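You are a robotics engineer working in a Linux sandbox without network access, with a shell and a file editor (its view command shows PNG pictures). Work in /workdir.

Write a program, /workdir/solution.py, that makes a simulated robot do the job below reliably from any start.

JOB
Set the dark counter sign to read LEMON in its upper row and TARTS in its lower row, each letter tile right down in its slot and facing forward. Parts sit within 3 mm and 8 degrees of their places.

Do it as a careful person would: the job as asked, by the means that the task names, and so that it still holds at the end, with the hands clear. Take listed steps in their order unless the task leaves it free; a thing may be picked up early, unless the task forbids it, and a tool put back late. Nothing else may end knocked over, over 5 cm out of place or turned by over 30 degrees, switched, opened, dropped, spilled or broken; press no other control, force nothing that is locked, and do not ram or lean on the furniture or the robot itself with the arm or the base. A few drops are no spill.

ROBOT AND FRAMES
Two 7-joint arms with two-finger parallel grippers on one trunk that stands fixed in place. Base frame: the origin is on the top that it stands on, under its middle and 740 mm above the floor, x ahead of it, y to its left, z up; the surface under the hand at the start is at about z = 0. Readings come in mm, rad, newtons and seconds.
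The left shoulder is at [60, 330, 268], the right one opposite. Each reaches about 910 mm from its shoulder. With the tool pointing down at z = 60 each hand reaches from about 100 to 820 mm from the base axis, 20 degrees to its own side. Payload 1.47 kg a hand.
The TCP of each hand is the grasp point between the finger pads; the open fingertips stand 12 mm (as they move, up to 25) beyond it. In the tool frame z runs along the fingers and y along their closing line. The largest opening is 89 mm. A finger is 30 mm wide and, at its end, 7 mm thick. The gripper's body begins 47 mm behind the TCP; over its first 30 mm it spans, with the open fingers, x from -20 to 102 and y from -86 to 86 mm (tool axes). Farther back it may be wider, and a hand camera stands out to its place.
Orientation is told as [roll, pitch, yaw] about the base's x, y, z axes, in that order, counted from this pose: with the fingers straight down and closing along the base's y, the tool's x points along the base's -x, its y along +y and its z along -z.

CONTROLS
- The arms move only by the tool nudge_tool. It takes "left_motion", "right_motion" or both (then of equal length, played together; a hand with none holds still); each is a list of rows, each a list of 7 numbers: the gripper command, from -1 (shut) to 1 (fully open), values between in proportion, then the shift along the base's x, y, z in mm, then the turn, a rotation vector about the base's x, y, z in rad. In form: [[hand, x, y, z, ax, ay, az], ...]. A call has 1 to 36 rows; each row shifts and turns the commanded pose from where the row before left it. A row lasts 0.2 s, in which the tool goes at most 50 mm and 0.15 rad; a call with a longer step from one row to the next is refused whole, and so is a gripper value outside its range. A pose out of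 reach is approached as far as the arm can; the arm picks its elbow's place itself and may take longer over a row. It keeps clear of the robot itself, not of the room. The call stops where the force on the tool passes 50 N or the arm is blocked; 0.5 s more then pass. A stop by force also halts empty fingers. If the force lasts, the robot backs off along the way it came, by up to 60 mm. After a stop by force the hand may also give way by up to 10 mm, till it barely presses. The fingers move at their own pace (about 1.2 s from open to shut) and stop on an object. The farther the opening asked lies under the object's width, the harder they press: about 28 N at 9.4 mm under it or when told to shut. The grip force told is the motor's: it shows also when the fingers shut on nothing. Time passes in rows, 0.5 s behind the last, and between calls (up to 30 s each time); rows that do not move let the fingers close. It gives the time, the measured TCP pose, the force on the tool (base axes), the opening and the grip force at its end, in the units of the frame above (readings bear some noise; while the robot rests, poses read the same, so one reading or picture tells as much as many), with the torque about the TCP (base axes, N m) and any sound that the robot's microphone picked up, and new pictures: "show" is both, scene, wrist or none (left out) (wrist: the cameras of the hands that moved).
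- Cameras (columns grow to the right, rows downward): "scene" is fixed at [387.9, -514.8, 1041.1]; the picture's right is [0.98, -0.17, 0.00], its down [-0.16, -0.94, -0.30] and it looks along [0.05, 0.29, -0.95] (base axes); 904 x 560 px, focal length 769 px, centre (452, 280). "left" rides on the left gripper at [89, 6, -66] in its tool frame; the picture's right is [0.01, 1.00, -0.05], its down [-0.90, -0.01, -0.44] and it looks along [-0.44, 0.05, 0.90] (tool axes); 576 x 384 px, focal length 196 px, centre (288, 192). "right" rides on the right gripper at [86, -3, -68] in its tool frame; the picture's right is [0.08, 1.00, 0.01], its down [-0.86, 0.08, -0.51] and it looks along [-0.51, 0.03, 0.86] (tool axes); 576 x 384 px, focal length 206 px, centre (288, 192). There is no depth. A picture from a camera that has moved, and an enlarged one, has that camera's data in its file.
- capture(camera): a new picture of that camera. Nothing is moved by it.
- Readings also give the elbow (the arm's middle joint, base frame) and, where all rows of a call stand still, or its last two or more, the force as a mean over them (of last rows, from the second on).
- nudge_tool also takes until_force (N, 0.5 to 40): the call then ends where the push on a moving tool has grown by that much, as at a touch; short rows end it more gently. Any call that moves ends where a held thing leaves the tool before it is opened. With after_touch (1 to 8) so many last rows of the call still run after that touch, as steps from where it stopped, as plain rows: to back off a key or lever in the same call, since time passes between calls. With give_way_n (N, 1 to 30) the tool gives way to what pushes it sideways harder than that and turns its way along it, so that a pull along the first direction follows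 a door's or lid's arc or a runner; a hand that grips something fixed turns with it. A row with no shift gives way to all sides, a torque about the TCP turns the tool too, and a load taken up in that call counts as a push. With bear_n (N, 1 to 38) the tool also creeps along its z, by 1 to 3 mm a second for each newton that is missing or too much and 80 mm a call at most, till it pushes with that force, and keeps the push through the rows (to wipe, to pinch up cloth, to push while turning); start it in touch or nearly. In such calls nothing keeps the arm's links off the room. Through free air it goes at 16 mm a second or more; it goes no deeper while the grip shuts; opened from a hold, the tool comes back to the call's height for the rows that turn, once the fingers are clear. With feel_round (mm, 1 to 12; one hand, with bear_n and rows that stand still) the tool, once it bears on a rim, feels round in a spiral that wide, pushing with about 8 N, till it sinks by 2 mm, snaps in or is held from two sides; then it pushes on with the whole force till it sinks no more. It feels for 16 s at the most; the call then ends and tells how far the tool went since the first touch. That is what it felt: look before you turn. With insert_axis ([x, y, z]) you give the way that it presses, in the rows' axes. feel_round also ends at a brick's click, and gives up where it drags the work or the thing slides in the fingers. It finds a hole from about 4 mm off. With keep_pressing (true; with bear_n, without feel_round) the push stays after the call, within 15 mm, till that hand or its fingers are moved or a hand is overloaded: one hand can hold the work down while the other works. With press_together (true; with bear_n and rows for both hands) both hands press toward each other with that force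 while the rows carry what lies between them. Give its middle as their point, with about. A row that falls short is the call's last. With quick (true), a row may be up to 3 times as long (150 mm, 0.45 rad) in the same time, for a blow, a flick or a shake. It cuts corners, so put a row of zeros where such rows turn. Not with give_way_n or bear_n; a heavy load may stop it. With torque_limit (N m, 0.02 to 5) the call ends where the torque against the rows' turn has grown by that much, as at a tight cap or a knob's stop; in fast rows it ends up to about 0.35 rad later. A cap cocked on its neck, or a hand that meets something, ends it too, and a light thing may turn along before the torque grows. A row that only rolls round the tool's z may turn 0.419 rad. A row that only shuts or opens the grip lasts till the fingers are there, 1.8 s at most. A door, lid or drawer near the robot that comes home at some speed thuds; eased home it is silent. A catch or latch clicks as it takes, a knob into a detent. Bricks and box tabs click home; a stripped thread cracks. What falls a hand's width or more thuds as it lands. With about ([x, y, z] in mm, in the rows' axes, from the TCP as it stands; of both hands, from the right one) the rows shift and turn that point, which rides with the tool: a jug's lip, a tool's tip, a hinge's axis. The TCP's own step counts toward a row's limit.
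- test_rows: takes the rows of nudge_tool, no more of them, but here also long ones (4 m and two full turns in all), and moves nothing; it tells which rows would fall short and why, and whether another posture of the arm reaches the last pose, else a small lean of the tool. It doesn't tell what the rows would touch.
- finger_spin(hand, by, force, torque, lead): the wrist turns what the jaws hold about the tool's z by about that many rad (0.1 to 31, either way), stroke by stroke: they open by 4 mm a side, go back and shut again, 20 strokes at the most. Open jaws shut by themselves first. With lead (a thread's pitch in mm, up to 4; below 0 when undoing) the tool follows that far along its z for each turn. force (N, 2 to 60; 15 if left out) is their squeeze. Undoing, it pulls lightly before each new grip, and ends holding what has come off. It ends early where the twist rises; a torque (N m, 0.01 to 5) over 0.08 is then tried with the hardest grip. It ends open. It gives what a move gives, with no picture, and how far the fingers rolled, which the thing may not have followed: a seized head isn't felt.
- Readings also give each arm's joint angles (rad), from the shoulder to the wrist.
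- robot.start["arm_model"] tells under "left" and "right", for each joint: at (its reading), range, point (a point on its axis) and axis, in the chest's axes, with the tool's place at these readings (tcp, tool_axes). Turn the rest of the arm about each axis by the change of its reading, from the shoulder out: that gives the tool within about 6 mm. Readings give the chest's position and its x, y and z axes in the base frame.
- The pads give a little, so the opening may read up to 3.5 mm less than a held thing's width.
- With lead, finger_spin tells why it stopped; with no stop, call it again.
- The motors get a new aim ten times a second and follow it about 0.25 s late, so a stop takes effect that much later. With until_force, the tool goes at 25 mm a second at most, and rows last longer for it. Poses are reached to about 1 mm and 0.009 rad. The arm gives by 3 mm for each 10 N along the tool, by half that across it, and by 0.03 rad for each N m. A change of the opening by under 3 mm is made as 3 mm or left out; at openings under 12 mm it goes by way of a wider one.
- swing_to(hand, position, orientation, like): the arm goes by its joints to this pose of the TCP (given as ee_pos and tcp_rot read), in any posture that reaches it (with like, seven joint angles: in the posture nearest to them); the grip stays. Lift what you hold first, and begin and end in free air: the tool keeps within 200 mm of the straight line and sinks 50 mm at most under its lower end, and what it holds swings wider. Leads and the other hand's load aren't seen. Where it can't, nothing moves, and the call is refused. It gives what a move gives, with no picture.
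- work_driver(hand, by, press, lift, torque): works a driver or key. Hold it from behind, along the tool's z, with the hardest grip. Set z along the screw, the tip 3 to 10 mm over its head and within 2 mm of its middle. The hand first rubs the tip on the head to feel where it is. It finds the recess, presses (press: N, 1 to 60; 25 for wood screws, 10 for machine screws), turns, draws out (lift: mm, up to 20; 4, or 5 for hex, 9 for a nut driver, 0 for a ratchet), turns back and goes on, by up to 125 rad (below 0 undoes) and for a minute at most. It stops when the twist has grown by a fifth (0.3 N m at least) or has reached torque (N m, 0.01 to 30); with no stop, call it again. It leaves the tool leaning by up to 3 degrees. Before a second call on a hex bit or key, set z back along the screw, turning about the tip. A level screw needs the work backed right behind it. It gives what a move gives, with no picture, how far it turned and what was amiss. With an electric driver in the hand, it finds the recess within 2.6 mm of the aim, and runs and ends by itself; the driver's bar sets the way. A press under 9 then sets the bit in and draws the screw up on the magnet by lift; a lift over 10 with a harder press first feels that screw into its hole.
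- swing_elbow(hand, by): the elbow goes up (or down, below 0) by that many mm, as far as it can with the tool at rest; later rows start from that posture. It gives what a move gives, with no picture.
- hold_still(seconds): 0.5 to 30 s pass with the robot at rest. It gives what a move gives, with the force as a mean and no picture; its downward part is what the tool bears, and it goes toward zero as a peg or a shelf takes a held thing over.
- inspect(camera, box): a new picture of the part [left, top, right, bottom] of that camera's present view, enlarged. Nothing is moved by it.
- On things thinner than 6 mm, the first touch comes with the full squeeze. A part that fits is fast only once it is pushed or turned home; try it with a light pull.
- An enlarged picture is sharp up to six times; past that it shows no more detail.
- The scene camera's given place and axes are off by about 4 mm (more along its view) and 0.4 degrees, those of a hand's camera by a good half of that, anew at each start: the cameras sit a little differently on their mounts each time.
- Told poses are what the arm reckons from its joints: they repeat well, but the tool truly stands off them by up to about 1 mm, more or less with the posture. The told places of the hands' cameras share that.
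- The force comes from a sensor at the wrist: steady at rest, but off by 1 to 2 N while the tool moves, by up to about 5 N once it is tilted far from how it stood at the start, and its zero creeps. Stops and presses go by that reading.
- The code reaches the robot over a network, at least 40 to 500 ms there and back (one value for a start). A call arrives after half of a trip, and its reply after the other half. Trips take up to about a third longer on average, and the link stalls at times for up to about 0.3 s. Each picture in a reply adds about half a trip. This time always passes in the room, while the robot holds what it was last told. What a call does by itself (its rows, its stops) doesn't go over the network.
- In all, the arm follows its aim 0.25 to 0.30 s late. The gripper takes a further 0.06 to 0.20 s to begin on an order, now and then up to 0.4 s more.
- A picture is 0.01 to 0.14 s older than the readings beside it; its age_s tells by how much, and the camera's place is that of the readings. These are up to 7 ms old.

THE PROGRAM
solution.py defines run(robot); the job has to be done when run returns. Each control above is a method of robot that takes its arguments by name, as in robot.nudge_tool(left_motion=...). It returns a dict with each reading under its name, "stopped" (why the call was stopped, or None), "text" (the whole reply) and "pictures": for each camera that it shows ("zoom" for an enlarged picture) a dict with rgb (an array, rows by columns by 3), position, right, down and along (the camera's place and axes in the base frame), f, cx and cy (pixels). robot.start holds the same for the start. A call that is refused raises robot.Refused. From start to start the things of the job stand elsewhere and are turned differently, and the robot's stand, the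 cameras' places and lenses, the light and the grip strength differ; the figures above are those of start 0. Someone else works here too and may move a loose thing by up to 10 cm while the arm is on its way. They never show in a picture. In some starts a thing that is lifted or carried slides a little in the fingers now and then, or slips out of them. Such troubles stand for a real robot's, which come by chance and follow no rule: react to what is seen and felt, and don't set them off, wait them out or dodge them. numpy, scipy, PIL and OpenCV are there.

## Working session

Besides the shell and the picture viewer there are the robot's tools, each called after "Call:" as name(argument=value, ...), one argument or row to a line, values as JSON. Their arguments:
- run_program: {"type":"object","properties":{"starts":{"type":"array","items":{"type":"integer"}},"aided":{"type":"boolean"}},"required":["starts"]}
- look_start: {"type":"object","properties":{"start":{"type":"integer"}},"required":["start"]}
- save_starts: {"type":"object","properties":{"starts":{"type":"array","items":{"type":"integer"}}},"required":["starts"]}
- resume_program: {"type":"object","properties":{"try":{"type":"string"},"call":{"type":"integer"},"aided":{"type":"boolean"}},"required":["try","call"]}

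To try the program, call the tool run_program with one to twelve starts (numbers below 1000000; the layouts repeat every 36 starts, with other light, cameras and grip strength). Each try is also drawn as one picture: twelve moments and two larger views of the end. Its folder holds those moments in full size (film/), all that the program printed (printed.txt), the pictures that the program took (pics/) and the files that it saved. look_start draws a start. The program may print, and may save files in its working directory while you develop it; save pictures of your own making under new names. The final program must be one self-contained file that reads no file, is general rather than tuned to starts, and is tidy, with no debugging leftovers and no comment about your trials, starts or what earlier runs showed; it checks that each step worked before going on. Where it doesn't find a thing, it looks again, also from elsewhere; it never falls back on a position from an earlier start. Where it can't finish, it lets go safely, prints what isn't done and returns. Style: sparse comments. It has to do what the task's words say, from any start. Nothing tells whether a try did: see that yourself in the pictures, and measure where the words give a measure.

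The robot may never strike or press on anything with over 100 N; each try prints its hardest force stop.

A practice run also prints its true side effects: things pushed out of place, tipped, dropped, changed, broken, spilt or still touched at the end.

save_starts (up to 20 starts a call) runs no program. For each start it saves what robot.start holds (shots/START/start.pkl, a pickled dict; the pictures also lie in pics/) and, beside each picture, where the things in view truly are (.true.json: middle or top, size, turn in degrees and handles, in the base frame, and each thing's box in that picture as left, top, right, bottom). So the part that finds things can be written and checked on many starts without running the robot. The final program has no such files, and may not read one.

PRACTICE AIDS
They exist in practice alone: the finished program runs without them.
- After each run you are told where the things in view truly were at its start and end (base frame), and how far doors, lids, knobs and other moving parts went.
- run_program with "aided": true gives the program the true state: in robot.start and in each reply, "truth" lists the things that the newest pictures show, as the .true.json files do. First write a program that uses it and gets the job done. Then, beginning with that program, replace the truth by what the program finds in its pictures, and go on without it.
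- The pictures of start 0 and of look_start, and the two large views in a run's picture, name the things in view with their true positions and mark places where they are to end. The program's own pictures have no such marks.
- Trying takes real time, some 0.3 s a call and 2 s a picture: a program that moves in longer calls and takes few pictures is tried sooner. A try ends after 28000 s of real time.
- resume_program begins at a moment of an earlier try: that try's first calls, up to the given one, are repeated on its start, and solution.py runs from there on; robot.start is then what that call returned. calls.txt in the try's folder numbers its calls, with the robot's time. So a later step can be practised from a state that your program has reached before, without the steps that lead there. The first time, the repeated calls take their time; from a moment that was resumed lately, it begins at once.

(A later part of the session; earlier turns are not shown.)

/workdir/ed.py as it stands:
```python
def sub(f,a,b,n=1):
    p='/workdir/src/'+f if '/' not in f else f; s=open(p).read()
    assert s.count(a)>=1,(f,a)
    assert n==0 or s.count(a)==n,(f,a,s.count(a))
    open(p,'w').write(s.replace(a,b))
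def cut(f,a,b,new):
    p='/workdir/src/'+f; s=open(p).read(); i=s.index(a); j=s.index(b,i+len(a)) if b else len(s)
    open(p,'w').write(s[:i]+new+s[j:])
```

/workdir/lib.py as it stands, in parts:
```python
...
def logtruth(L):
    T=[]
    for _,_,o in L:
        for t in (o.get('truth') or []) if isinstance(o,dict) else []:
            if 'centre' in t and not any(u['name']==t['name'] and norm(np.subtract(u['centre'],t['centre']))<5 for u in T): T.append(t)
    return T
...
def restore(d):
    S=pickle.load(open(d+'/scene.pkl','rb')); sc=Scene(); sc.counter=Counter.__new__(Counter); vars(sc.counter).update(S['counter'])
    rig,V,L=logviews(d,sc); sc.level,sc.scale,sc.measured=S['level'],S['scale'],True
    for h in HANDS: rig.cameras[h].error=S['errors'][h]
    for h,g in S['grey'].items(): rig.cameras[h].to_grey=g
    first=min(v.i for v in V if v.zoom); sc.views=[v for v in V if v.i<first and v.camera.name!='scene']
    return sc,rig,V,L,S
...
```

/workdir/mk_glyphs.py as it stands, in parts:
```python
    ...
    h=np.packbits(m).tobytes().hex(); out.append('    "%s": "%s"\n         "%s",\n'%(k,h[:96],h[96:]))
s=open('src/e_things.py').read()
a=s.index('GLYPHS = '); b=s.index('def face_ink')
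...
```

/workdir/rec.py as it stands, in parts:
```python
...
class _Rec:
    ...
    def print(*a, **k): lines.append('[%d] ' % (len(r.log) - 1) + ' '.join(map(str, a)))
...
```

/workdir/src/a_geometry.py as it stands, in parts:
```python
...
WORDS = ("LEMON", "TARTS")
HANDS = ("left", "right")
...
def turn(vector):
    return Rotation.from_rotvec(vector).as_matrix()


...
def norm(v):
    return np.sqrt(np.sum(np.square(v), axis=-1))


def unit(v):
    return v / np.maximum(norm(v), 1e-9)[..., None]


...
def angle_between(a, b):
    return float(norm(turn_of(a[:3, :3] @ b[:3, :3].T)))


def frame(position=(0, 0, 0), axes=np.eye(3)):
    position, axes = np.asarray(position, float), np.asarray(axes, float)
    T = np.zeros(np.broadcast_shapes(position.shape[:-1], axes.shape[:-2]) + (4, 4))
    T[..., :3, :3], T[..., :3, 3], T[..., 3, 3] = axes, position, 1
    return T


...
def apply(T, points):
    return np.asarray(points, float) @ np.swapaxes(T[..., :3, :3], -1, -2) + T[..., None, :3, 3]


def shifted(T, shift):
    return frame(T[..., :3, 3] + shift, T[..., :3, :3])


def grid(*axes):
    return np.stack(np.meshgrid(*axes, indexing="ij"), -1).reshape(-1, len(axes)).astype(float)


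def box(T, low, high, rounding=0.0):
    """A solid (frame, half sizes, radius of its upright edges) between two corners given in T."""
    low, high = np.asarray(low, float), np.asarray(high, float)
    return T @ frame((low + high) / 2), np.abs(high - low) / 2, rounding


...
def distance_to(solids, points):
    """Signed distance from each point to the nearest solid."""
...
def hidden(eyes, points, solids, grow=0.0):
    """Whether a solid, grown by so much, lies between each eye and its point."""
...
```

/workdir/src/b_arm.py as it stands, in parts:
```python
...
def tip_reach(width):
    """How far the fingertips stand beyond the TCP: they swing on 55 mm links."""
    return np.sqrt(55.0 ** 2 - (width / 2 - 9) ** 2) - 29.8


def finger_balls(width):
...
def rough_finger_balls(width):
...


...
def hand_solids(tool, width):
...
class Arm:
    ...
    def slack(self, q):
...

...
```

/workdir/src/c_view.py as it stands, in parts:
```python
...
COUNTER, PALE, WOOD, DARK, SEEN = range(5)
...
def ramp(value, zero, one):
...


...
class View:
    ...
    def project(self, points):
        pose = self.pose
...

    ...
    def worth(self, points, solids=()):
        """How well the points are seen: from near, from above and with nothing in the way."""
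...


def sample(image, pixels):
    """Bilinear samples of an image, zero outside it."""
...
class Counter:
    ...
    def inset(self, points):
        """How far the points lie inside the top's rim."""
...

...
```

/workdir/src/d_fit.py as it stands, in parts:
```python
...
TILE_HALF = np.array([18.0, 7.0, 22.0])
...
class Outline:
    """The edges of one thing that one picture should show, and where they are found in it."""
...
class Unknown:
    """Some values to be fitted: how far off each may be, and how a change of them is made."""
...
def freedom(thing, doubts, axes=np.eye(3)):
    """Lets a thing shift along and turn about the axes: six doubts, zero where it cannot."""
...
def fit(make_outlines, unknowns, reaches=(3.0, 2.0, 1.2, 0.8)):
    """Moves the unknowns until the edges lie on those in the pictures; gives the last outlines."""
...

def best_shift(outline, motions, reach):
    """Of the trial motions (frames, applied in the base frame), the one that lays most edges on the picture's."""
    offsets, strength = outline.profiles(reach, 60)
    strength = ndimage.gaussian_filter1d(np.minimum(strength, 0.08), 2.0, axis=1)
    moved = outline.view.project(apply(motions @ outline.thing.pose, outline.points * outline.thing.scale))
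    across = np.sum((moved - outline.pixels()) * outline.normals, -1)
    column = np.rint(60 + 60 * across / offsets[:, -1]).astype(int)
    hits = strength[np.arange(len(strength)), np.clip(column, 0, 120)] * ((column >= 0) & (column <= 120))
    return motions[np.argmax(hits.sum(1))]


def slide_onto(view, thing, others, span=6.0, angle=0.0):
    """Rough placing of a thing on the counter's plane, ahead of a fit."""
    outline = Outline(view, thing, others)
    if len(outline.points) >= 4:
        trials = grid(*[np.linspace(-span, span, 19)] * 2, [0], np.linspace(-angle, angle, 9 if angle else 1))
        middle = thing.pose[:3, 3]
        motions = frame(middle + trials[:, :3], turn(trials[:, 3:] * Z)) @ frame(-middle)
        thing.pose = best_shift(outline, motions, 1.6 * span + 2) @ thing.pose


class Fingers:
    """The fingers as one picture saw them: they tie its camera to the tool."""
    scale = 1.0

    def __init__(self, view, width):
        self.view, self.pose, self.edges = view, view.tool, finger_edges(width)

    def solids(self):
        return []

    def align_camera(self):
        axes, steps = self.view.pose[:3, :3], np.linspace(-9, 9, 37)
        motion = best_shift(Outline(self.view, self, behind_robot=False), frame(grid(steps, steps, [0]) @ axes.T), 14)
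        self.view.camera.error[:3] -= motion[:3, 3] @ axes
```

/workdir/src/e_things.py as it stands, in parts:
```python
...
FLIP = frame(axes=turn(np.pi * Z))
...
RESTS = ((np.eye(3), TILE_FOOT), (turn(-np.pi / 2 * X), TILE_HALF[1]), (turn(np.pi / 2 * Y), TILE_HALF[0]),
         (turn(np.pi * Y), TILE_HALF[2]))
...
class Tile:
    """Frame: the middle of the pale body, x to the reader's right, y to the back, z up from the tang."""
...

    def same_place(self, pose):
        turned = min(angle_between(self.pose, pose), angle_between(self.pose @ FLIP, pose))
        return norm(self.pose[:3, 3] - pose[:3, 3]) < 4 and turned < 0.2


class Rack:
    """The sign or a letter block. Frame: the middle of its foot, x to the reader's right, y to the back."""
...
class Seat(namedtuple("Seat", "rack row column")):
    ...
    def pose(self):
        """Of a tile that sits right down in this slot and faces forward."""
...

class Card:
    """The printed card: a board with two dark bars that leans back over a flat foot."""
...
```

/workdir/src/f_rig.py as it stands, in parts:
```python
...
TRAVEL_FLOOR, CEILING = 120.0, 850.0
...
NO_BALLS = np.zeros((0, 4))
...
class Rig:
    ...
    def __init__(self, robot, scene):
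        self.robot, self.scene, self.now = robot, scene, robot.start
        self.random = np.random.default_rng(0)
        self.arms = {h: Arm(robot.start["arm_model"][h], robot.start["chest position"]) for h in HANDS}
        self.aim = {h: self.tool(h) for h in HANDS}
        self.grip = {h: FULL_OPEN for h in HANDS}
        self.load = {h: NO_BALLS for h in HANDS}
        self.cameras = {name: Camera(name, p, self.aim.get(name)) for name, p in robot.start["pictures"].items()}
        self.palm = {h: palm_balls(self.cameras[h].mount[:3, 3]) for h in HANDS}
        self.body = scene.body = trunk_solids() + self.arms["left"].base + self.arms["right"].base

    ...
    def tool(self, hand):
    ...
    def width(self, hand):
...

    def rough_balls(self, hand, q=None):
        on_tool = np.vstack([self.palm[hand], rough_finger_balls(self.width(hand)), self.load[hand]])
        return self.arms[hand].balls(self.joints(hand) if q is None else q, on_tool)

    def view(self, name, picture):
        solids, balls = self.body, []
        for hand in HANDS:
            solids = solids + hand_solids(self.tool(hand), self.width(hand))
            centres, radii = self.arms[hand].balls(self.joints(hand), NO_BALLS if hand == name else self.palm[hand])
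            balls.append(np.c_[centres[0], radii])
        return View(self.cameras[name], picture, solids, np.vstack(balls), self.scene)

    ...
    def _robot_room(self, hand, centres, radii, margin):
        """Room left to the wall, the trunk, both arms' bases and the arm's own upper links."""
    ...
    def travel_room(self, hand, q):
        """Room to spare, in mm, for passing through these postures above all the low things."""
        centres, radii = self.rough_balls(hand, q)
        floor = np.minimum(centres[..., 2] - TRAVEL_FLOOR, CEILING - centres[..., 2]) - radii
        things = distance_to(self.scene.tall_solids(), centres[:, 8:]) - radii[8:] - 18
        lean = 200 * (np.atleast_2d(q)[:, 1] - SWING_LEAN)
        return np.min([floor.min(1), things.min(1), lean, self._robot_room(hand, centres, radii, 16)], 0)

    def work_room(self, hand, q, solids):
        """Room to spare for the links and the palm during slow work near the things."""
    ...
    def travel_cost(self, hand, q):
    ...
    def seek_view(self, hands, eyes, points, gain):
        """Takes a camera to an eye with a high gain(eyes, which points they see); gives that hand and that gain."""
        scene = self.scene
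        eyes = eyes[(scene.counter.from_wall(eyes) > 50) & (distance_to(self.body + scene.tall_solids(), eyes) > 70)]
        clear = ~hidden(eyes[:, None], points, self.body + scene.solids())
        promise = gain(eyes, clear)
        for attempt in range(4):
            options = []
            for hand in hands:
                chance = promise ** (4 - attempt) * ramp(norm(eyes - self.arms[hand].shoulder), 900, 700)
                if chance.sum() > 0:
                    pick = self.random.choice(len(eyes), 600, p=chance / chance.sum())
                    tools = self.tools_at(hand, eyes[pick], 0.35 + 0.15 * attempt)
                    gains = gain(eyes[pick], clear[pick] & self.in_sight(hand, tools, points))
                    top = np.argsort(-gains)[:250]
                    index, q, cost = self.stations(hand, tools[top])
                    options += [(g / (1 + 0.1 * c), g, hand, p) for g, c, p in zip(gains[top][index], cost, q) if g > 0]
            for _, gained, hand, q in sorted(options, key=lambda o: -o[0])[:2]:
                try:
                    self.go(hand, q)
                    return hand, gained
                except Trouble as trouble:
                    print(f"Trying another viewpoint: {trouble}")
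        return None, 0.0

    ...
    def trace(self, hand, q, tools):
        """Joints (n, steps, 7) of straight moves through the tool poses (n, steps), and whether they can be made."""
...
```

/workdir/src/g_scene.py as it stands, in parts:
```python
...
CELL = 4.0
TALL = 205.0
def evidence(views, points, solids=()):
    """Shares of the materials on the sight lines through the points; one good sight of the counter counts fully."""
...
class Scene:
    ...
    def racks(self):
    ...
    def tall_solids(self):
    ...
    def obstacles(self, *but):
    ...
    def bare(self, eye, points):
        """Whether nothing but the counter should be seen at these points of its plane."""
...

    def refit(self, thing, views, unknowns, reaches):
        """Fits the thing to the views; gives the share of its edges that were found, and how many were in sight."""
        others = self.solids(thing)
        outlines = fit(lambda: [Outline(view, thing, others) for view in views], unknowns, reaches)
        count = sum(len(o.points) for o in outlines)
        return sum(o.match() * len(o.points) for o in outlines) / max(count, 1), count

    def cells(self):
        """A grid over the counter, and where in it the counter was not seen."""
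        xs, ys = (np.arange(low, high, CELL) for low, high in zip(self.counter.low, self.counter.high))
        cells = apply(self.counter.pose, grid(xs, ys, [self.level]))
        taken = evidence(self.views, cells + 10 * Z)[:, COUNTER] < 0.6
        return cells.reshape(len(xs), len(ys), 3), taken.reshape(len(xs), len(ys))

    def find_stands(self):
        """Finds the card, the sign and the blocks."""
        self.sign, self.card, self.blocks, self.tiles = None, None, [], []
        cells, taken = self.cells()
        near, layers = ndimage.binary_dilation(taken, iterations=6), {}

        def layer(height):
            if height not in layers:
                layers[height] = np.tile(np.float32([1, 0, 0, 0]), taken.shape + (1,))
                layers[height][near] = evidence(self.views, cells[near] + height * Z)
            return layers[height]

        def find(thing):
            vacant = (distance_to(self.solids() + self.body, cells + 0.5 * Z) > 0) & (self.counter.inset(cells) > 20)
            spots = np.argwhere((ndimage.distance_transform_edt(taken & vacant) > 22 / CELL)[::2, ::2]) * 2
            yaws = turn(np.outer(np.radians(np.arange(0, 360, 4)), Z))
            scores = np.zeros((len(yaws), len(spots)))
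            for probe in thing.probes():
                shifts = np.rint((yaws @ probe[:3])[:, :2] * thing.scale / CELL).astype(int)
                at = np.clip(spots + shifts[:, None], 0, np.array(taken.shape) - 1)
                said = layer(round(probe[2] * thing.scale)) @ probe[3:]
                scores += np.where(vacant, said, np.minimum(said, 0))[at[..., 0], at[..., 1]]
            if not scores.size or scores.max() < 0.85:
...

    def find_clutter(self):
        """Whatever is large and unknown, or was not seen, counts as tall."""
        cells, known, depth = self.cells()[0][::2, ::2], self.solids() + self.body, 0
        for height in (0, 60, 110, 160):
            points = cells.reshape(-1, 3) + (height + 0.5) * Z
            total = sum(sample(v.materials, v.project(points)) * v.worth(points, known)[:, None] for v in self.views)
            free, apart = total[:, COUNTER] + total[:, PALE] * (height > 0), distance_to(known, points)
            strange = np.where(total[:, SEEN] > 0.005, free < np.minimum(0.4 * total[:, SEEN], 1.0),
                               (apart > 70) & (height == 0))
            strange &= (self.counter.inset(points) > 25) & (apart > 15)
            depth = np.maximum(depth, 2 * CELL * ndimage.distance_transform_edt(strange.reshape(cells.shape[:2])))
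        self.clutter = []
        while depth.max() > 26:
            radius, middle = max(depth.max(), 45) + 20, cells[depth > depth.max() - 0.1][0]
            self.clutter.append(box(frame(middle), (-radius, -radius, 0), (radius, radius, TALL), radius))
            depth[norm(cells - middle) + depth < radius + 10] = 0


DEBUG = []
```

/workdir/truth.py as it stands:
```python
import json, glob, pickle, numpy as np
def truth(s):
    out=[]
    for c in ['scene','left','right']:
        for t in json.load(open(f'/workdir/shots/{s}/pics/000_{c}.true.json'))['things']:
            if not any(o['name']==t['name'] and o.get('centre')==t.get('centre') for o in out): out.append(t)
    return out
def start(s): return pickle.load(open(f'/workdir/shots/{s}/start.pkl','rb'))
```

```bash
cd /workdir && python3 - <<'E'
from ed import *
cut('g_scene.py','    def find_clutter(self):','\n\nDEBUG','''    def find_clutter(self):
        """Whatever is large and unknown, or was not seen, counts as tall; a glass jar shows by its filling and lid."""
        cells, known = self.cells()[0][::2, ::2], self.solids() + self.body
        points = cells + np.array([0.5, 30, 60, 160])[:, None, None, None] * Z
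        total = sum(sample(v.materials, v.project(points)) * v.worth(points, known)[..., None] for v in self.views)
        seen, apart = total[..., SEEN], distance_to(known, points[0])
        filled = (seen > 0.005) & (total[..., COUNTER] + total[..., PALE] < np.minimum(0.5 * seen, 1))
        strange = np.where(seen[0] > 0.005, total[0, ..., COUNTER] < np.minimum(0.5 * seen[0], 1), apart > 70)
        strange = (strange | filled[1:].all(0)) & (self.counter.inset(cells) > 25) & (apart > 10)
        depth = 2 * CELL * ndimage.distance_transform_edt(strange)
        self.clutter = []
        while depth.max() > 26:
            radius, middle = max(depth.max(), 45) + 20, cells[np.unravel_index(depth.argmax(), depth.shape)]
            self.clutter.append(box(frame(middle), (-radius, -radius, 0), (radius, radius, TALL), radius))
            depth[norm(cells - middle) + depth < radius + 10] = 0
''')
sub('g_scene.py','''    def refit(self, thing, views, unknowns, reaches):
        """Fits the thing to the views; gives the share of its edges that were found, and how many were in sight."""
        others = self.solids(thing)
        outlines = fit(lambda: [Outline(view, thing, others) for view in views], unknowns, reaches)
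        count = sum(len(o.points) for o in outlines)
        return sum(o.match() * len(o.points) for o in outlines) / max(count, 1), count
''','''    def refit(self, thing, views, unknowns, reaches):
        others = self.solids(thing)
        return tally(fit(lambda: [Outline(view, thing, others) for view in views], unknowns, reaches))

    def refit_rack(self, rack, view, reaches):
        """Fits a rack and the tiles in it to one picture; whether it still stands about where it stood."""
        tiles = [tile for tile in self.tiles if tile.seat and tile.seat.rack is rack]
        others = {thing: self.solids(thing) for thing in (rack, *tiles)}
        before = rack.pose = shifted(rack.pose, (self.level - rack.pose[2, 3]) * Z)
        sliding = freedom(rack, (2, 2, 0.3, 0, 0, 0.02))

        def change(values):
            sliding.change(values)
            for tile in tiles:
                tile.reseat()

        change(0 * sliding.doubts)
        match, count = tally(fit(lambda: [Outline(view, thing, rest) for thing, rest in others.items()],
                                 [Unknown(sliding.doubts, change)], reaches))
        DEBUG.append(("rack", round(match, 2), count, (rack.pose - before)[:3, 3].round(1), round(57.3 * angle_between(rack.pose, before), 1)))
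        found = match > 0.55 and count > 20
        if not found:
            rack.pose = before
            change(0 * sliding.doubts)
        return found

    def newcomers(self, view, point):
        """Area in square mm near the point where the counter was bare and now is not."""
        spots = grid(*[np.arange(-100, 101, CELL)] * 2, [0])
        around = norm(spots) < 100
        spots += (point[0], point[1], self.level)
        sight = sample(view.materials, view.project(spots))
        covered = around & (sight[:, SEEN] > 0.99) & (sight[:, PALE:SEEN].sum(1) > 0.7) & self.bare(view.eye, spots)
        covered &= ~hidden(view.eye, spots, self.clutter + self.body, 15) & (evidence(self.views, spots)[:, COUNTER] > 0.9)
        return ndimage.binary_opening(covered.reshape(51, 51)).sum() * CELL ** 2
''')
sub('d_fit.py','''def best_shift(''','''def tally(outlines):
    """The share of the edges that were found in their place, and how many were in sight."""
    count = sum(len(o.points) for o in outlines)
    return sum(o.match() * len(o.points) for o in outlines) / max(count, 1), count


def best_shift(''')
cut('d_fit.py','def slide_onto(','class Fingers','')
sub('e_things.py','''    def same_place(self, pose):''','''    def reseat(self):
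        place = self.seat.pose
        self.pose = place if place[:3, 0] @ self.pose[:3, 0] > 0 else place @ FLIP

    def placed(self, pose):
        return Tile(pose, self.scale)

    def same_place(self, pose):''')
sub('f_rig.py','''        self.load = {h: NO_BALLS for h in HANDS}
''','''        self.held = dict.fromkeys(HANDS)  # tiles, posed in the tool's frame
''')
sub('f_rig.py','''        on_tool = np.vstack([self.palm[hand], rough_finger_balls(self.width(hand)), self.load[hand]])
''','''        tile = self.held[hand]
        load = np.c_[apply(tile.pose, [0 * Z, -26 * Z]), (29, 16)] if tile else NO_BALLS
        on_tool = np.vstack([self.palm[hand], rough_finger_balls(self.width(hand)), load])
''')
sub('f_rig.py','''    def rough_balls(self''','''    def carried(self, hand):
        """The held tile as it hangs in the room."""
        return self.held[hand].placed(self.tool(hand) @ self.held[hand].pose)

    def rough_balls(self''')
sub('f_rig.py','''            solids = solids + hand_solids(self.tool(hand), self.width(hand))
''','''            solids = solids + hand_solids(self.tool(hand), self.width(hand))
            solids += self.carried(hand).solids() if self.held[hand] else []
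''')
sub('f_rig.py','''        clear = ~hidden(eyes[:, None], points, self.body + scene.solids())''','''        shoulders = [box(frame(arm.shoulder), (-65, -65, -60), (65, 65, 55), 65) for arm in self.arms.values()]
        clear = ~hidden(eyes[:, None], points, self.body + shoulders + scene.solids())''')
sub('f_rig.py','''        return np.min([floor.min(1), things.min(1), lean, self._robot_room(hand, centres, radii, 16)], 0)''','''        room = np.min([floor.min(1), things.min(1), lean, self._robot_room(hand, centres, radii, 16)], 0)
        return np.minimum(room, self.scene.counter.inset(centres[:, -1]) - 60) if self.held[hand] else room''')
E
cat > src/i_plan.py <<'E'


# ---------------------------------------------------------------- choosing grasps

PLAY = 10.0  # how much wider than the tile the fingers open
LIFT = 18.0  # takes the tang out of its slot

# The tool's pose in the tile's frame, and the tile's width between the fingers.
Grasp = namedtuple("Grasp", "pose span")
# The tool's way from a grasp up to free air: the shifts at its bends, and the joints along it.
Lane = namedtuple("Lane", "bends joints cost")
# Where a tile is to go; seat is None on the open counter.
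Goal = namedtuple("Goal", "pose seat cost")
Move = namedtuple("Move", "hand grasp lane goal cost")


def grasp_families(scale):
    """For each way of setting the fingers on a tile: (span, tool poses from shallow to deep, their costs)."""
    half, pad, families = TILE_HALF * scale, grid(np.arange(-14, 15, 2), [0], -np.arange(1, 36, 2)), []
    places = grid((0, 9), np.arange(-14, 2.1, 1.0))
    for axis, sign, tilt in itertools.product((Y, X), (1, -1), np.radians(np.arange(-165, 181, 15))):
        span, along = 2 * half @ axis, turn(tilt * axis) @ -Z
        tips = frame(places[:, :1] * Z + places[:, 1:] * along, np.c_[np.cross(sign * axis, along), sign * axis, along])
        covered = 4.0 * np.all(np.abs(apply(tips, pad)) < half, -1).sum(1)
        costs = 1.5 * ramp(covered, 650, 50) + ramp(covered, 130, 50) + 0.3 * abs(tilt) + 0.3 * axis[0]
        firm = covered > 50
        families.append((span, shifted(tips, -tip_reach(span) * along)[firm], (costs + 0.01 * norm(places))[firm]))
    return families


def along_bends(bends, step):
    ends = np.vstack([0 * Z, bends])
    return np.vstack([np.linspace(a, b, 2 + int(norm(b - a) / step))[1:] for a, b in zip(ends, ends[1:])])


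class Planner:
    def __init__(self, rig, scene):
        self.rig, self.scene = rig, scene

    def finger_room(self, tools, widths, solids):
        """Least gap between the fingers, at these openings, and the solids or the counter."""
        balls = np.vstack([finger_balls(width) for width in widths])
        centres = apply(tools, balls[:, :3])
        return (np.minimum(distance_to(solids, centres), centres[..., 2] - self.scene.level) - balls[:, 3]).min(-1)

    def around(self, tile, pose):
        return [s for s in self.scene.obstacles(tile) + self.rig.body if distance_to([s], pose[:3, 3] + 50 * Z) < 149]

    def hand_costs(self, tools, span, solids):
        """What speaks against the hand standing at each of these poses; infinite where it cannot."""
        lean = np.arccos(np.clip(-tools[0, 2, 2], -1, 1))
        if lean > 1.35:
            return np.full(len(tools), np.inf)
        room = self.finger_room(tools, (span, span + PLAY), solids)
        return np.where(room > 1.3, lean ** 2 + 0.4 * ramp(room, 3.5, 1.3), np.inf)

    def ways_out(self, tile, pose, grasp):
        """Bends of the ways up from a grasp on which neither the fingers nor the tile meet anything."""
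        work, there, solids = pose @ grasp.pose, tile.placed(pose), self.around(tile, pose)
        load = apply(pose, tile.edges[:, :3] * tile.scale)
        allowed = np.minimum(distance_to(solids, load), 2) - 0.1
        lowest = min(load[:, 2].min(), apply(work, self.rig.palm["left"][:, :3])[:, 2].min() - 25)
        back = -work[:3, 2]
        away = unit((work[:3, 3] - min((s[0][:3, 3] for s in self.rig.body), key=lambda p: norm(p - work[:3, 3]))) * (1, 1, 0))
        ways = [(LIFT, Z), (LIFT, back), (60, back), (LIFT, unit(Z + 0.5 * away)), (60, unit(Z + away))]
        ways += [(1.0, back)] * bool(pose[2, 2] < 0.99)
        for extra, (lift, way) in itertools.product((0, 70), ways):
            height = max(TRAVEL_FLOOR + 18 + extra - lowest, lift + 20)
            bends = np.array([lift * Z, lift * Z + way * (height - lift) / max(way[2], 0.5)])
            shifts = along_bends(bends, 6)
            if (np.all(distance_to(solids, load + shifts[:, None]) > allowed)
                    and self.finger_room(shifted(work, shifts), [grasp.span], solids).min() > 1
                    and self.finger_room(shifted(work, shifts), [grasp.span + PLAY], solids + there.solids()).min() > 1):
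                yield bends

    def lane(self, hand, tile, pose, grasp):
        """The best way for this arm to come to the grasp of a tile at that pose, or None."""
        rig, arm, work = self.rig, self.rig.arms[hand], pose @ grasp.pose
        solids, best = self.scene.obstacles(tile), None
        postures = arm.postures(work, (0, -0.35, 0.35, -0.8, 0.8))[1]
        if len(postures):
            postures = postures[rig.work_room(hand, postures, solids) > 0]
        for rank, bends in enumerate(self.ways_out(tile, pose, grasp) if len(postures) else ()):
            tools = shifted(work, np.vstack([0 * Z, along_bends(bends, 20)]))
            q, possible = rig.trace(hand, postures, np.broadcast_to(tools, (len(postures), *tools.shape)))
            room = rig.work_room(hand, q.reshape(-1, 7), solids).reshape(q.shape[:2]).min(1)
            top = rig.travel_room(hand, q[:, -1])
            costs = (0.05 * rank + 0.6 * ramp(room, 12, 0) + 1.5 * ramp(top, 0, -10) + ramp(arm.slack(q).min(1), 0.25, 0.05)
                     + ramp(np.abs(np.diff(q, axis=1)).max((1, 2)), 0.15, 0.5) + 0.08 * rig.travel_cost(hand, q[:, -1]))
            costs[~possible | (room < 0) | (top < -10)] = np.inf
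            k = costs.argmin()
            if costs[k] < (best.cost if best else np.inf):
                best = Lane(bends, q[k], costs[k])
                if top[k] > 0:
                    break
        return best

    def transfer(self, tile, goals, shun):
        """The best single move of the tile to one of the goals, or None; shun(hand, grasp) adds to its cost."""
        solids, options = self.around(tile, tile.pose), []
        families = [(span, poses, costs + self.hand_costs(tile.pose @ poses, span, solids))
                    for span, poses, costs in grasp_families(tile.scale)]
        families = [(span, poses[keep], costs[keep]) for span, poses, costs in families if (keep := costs < np.inf).any()]
        for goal in goals:
            solids = self.around(tile, goal.pose)
            for span, poses, costs in families:
                costs = costs + self.hand_costs(goal.pose @ poses, span, solids)
                options.append((goal.cost + costs.min(), Grasp(poses[costs.argmin()], span), goal))
        best, picks = Move(None, None, None, None, np.inf), {}
        for (cost, grasp, goal), hand in itertools.product(sorted(options, key=lambda o: o[0]), HANDS):
            cost, key = cost + shun(hand, grasp), (hand, grasp.pose.tobytes())
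            if cost + 0.8 < best.cost:
                pick = picks[key] = picks[key] if key in picks else self.lane(hand, tile, tile.pose, grasp)
                place = pick and cost + pick.cost + 0.4 < best.cost and self.lane(hand, tile, goal.pose, grasp)
                if place and cost + pick.cost + place.cost < best.cost:
                    best = Move(hand, grasp, pick, goal, cost + pick.cost + place.cost)
        return best if best.hand else None

    def resting_places(self, tile, rests):
        """Goals on open parts of the counter that both arms reach well."""
        scene, shoulders = self.scene, np.array([arm.shoulder * (1, 1, 0) for arm in self.rig.arms.values()])
        spots = grid(np.arange(-200, 700, 25), np.arange(-600, 601, 25), [scene.level])
        low = distance_to(scene.obstacles(tile), spots + 10 * Z)
        tall = np.minimum(distance_to(scene.tall_solids() + self.rig.body, spots + 95 * Z), scene.counter.inset(spots))
        spans = norm(spots[:, None] - shoulders)
        costs = (1.5 * ramp(low, 120, 50) + 1.5 * ramp(tall, 150, 70) + 3 * ramp(spans.max(1), 520, 750)
                 + ramp(spans.min(1), 320, 200) + 0.1 * self.rig.random.random(len(spots)))
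        costs[(low < 50) | (tall < 70)] = np.inf
        goals = []
        while len(goals) < 32 * len(rests) and costs.min() < np.inf:
            spot = spots[costs.argmin()]
            goals += [Goal(frame(spot + height * tile.scale * Z, turn(yaw * Z) @ axes), None, costs.min())
                      for yaw in np.arange(8) * np.pi / 4 for axes, height in rests]
            costs[norm(spots - spot) < 110] = np.inf
        return goals
E
export OMP_NUM_THREADS=1; (python3 t_scene.py runs/008_start{0,5,17,18} > o1.txt 2>&1 &  python3 t_scene.py runs/008_start{20,21,29} > o2.txt 2>&1; wait); cat o1.txt o2.txt | grep -v '|' | sed 's/\[[^]]*\]//'
```

```text
    14  [(277, 478, 65)] [[275.0, 468.0, 160.0]] time 7.1 14.2
    14  [] [[350.0, 431.0, 159.0]] time 6.6 12.3
    15  [(465, -958, 65)] [[609.0, 93.0, 156.0]] time 5.5 13.2
    14  [(603, 475, 65)] [[579.0, 465.0, 154.0]] time 7.0 10.9
    14  [(462, 343, 67), (425, 320, 65), (461, 392, 65), (680, -771, 65)] [[408.0, 301.0, 157.0]] time 5.3 12.1
    14  [(985, 106, 65)] [[973.0, 104.0, 153.0]] time 6.9 8.9
    14  [(1127, -96, 65), (1085, -90, 65)] [[1068.0, -88.0, 150.0]] time 6.4 10.1
```

```bash
cd /workdir && python3 - <<'E'
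from ed import *
sub('g_scene.py','a glass jar shows by its filling and lid','a glass jar shows by its lid')
sub('g_scene.py','np.array([0.5, 30, 60, 160])','np.array([0.5, 165])')
sub('g_scene.py','''        filled = (seen > 0.005) & (total[..., COUNTER] + total[..., PALE] < np.minimum(0.5 * seen, 1))
''','''        lid = total[1, ..., WOOD] + total[1, ..., DARK] > 0.6 * seen[1] + 0.002
''')
sub('g_scene.py','(strange | filled[1:].all(0))','(strange | lid)')
E
cat >> lib.py <<'E'
def full(d):
    sc,rig,V,L,S=restore(d)
    sc.sign,*sc.blocks=[Rack(sc.scale,4 if k else 5) for k in range(len(S['racks']))]
    for r,p in zip(sc.racks(),S['racks']): r.pose=p
    sc.card=Card(); sc.card.pose,sc.card.scale=S['card']
    for P,l,seat in S['tiles']:
        t=Tile(P,sc.scale,seat and Seat(sc.racks()[seat[0]],*seat[1:])); t.letter=l; sc.tiles.append(t)
        if t.seat: t.reseat()
    return sc,rig,V,L,S
E
cat > t_a.py <<'E'
exec(open('lib.py').read())
import sys
for d in sys.argv[1:]:
    sc,rig,V,L,S=full(d); sc.find_clutter()
    print(d,[(*c[0][:2,3].astype(int).tolist(),round(c[2])) for c in sc.clutter],[t['centre'] for t in logtruth(L) if t['name']=='lid'])
E
export OMP_NUM_THREADS=1; (python3 t_a.py runs/008_start{0,5,17,18} > o1.txt 2>&1 &  python3 t_a.py runs/008_start{20,21,29} > o2.txt 2>&1; wait); cat o1.txt o2.txt
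```

```text
runs/008_start0 [(271, 461, 65)] [[275.0, 468.0, 160.0]]
runs/008_start5 [(807, -538, 84), (784, -562, 84), (579, -701, 71), (509, -755, 68), (536, -738, 68), (617, -687, 68), (644, -670, 68), (671, -653, 68), (461, -785, 65), (709, -638, 65), (345, 418, 65), (844, -477, 65), (421, -810, 65), (352, -807, 65), (698, -560, 65), (754, -619, 65)] [[350.0, 431.0, 159.0]]
runs/008_start17 [(348, -931, 74), (612, 95, 67), (298, -939, 65), (465, -958, 65)] [[609.0, 93.0, 156.0]]
runs/008_start18 [(580, 463, 69)] [[579.0, 465.0, 154.0]]
runs/008_start20 [(463, 335, 68), (406, 292, 67), (464, 376, 65), (74, -165, 65), (300, -831, 65), (349, -831, 65), (395, -814, 65), (680, -771, 65)] [[408.0, 301.0, 157.0]]
runs/008_start21 [(982, 94, 69), (-59, 232, 67), (951, 113, 65), (169, 348, 65), (62, 204, 65)] [[973.0, 104.0, 153.0]]
runs/008_start29 [(1127, -96, 65), (1085, -90, 65)] [[1068.0, -88.0, 150.0]]
```

```bash
cd /workdir && python3 - <<'E'
from ed import *
sub('g_scene.py','np.array([0.5, 165])','np.array([0.5, 50, 165])')
sub('g_scene.py','''        lid = total[1, ..., WOOD] + total[1, ..., DARK] > 0.6 * seen[1] + 0.002
        strange = np.where(seen[0] > 0.005, total[0, ..., COUNTER] < np.minimum(0.5 * seen[0], 1), apart > 70)
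''','''        taken = total[..., COUNTER] < np.minimum(0.5 * seen, 1)
        lid = total[2, ..., WOOD] + total[2, ..., DARK] > 0.6 * seen[2] + 0.002
        lid &= ndimage.binary_dilation(taken[1] & (apart > 10), iterations=4)
        strange = np.where(seen[0] > 0.005, taken[0], apart > 70)
''')
E
export OMP_NUM_THREADS=1; (python3 t_a.py runs/008_start{0,5,17,18} > o1.txt 2>&1 &  python3 t_a.py runs/008_start{20,21,29} > o2.txt 2>&1; wait); cat o1.txt o2.txt
cat > t_plan.py <<'E'
exec(open('lib.py').read())
import sys,time
def gd(g): 
    a=g.pose[:3,2]; side=abs(g.pose[0,1])>.5
    return '%s%d'%('s' if side else 'f',round(np.degrees(np.arctan2(a[1] if side else a[0],-a[2]))))
def trial(sc,rig,name):
    pl=Planner(rig,sc); out=[]
    todo=[(Seat(sc.sign,r,c),WORDS[r][c]) for r in (1,0) for c in range(5)]
    for seat,l in todo:
        t=next((t for t in sc.tiles if t.letter==l and not (t.seat and t.seat.rack is sc.sign)),None)
        if not t: out.append(l+'?'); continue
        t0=time.time(); m=pl.transfer(t,[Goal(seat.pose,seat,0)],lambda h,g:0); s=''
        if not m:
            m=pl.transfer(t,pl.resting_places(t,RESTS[:1]),lambda h,g:0); s='RELAY '
            if not m: m=pl.transfer(t,pl.resting_places(t,RESTS[1:3]+((turn(np.pi/2*X),TILE_HALF[1]),)),lambda h,g:0); s='RELAY2 '
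        out.append('%s %s%s %.0fs'%(l,s,'%s%s %.1f'%(m.hand[0],gd(m.grasp),m.cost) if m else 'NONE %s'%t.pose[:3,3].round(),time.time()-t0))
        t.pose,t.seat=seat.pose,seat
    print(name,' | '.join(out),flush=True)
if __name__=='__main__':
  for d in sys.argv[1:]:
    sc,rig,V,L,S=full(d); sc.find_clutter(); T=[t for t in logtruth(L) if 'tile' in t['name']]
    for t in sc.tiles: t.letter=min(T,key=lambda u:norm(t.pose[:3,3]-u['centre']))['name'][7].upper()
    trial(sc,rig,d)
E
(python3 t_plan.py runs/008_start{0,5,17,18} > o1.txt 2>&1 &  python3 t_plan.py runs/008_start{20,21,29} > o2.txt 2>&1; wait); cat o1.txt o2.txt
```

```text
runs/008_start0 [(271, 461, 65)] [[275.0, 468.0, 160.0]]
runs/008_start5 [(345, 418, 65), (578, -730, 65), (619, -704, 65), (815, -581, 65)] [[350.0, 431.0, 159.0]]
runs/008_start17 [(612, 95, 67), (306, -940, 65), (345, -947, 65), (465, -958, 65)] [[609.0, 93.0, 156.0]]
runs/008_start18 [(580, 463, 69)] [[579.0, 465.0, 154.0]]
runs/008_start20 [(463, 335, 68), (405, 300, 67), (464, 376, 65), (680, -771, 65)] [[408.0, 301.0, 157.0]]
runs/008_start21 [(982, 94, 69), (951, 113, 65)] [[973.0, 104.0, 153.0]]
runs/008_start29 [(1127, -96, 65), (1085, -90, 65)] [[1068.0, -88.0, 150.0]]
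runs/008_start0 T rf0 0.3 0s | A rf0 0.3 0s | R lf0 0.4 0s | T rf0 0.5 0s | S rf0 0.8 0s | L lf0 0.3 0s | E rf15 1.5 1s | M rf0 0.2 0s | O lf0 0.5 0s | N lf0 0.4 0s
runs/008_start5 T rf0 0.6 0s | A lf15 1.1 0s | R rf15 1.4 0s | T rf30 2.3 1s | S RELAY rf0 0.8 3s | L rf-15 1.1 0s | E rf0 1.0 0s | M lf0 0.7 0s | O lf15 1.1 0s | N lf0 0.6 0s
runs/008_start17 T rs-45 3.4 1s | A lf0 0.7 0s | R rf-15 1.0 0s | T rf-15 0.9 1s | S rf-30 1.6 0s | L RELAY2 ls90 2.6 2s | E lf0 0.7 0s | M lf0 0.7 0s | O rf0 0.8 0s | N rf0 0.9 0s
runs/008_start18 T rf0 0.4 0s | A rf0 0.3 0s | R rf0 0.2 0s | T rf0 0.4 0s | S rf0 1.0 0s | L rs75 4.5 0s | E rf0 0.2 0s | M rf0 0.4 0s | O rf0 0.3 0s | N RELAY2 NONE [ 76. -21.   0.] 0s
runs/008_start20 T rf30 1.2 1s | A lf0 0.6 0s | R lf0 0.6 0s | T rf0 0.8 0s | S? | L rf0 0.8 0s | E rf15 0.7 1s | M rf0 0.4 0s | O lf0 0.6 0s | N rf0 0.6 0s
runs/008_start21 T rf0 0.7 0s | A lf0 0.6 0s | R lf0 0.6 0s | T rf0 0.8 0s | S RELAY rf-60 3.2 3s | L lf0 0.4 0s | E lf0 0.4 0s | M lf0 0.7 0s | O lf-15 0.7 0s | N lf0 0.4 0s
runs/008_start29 T rf0 0.4 0s | A lf15 0.7 0s | R lf0 0.7 0s | T rf15 1.1 0s | S rf0 0.3 0s | L lf15 1.0 1s | E lf-15 1.0 0s | M lf0 0.6 0s | O lf0 0.7 0s | N lf0 0.6 0s
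```

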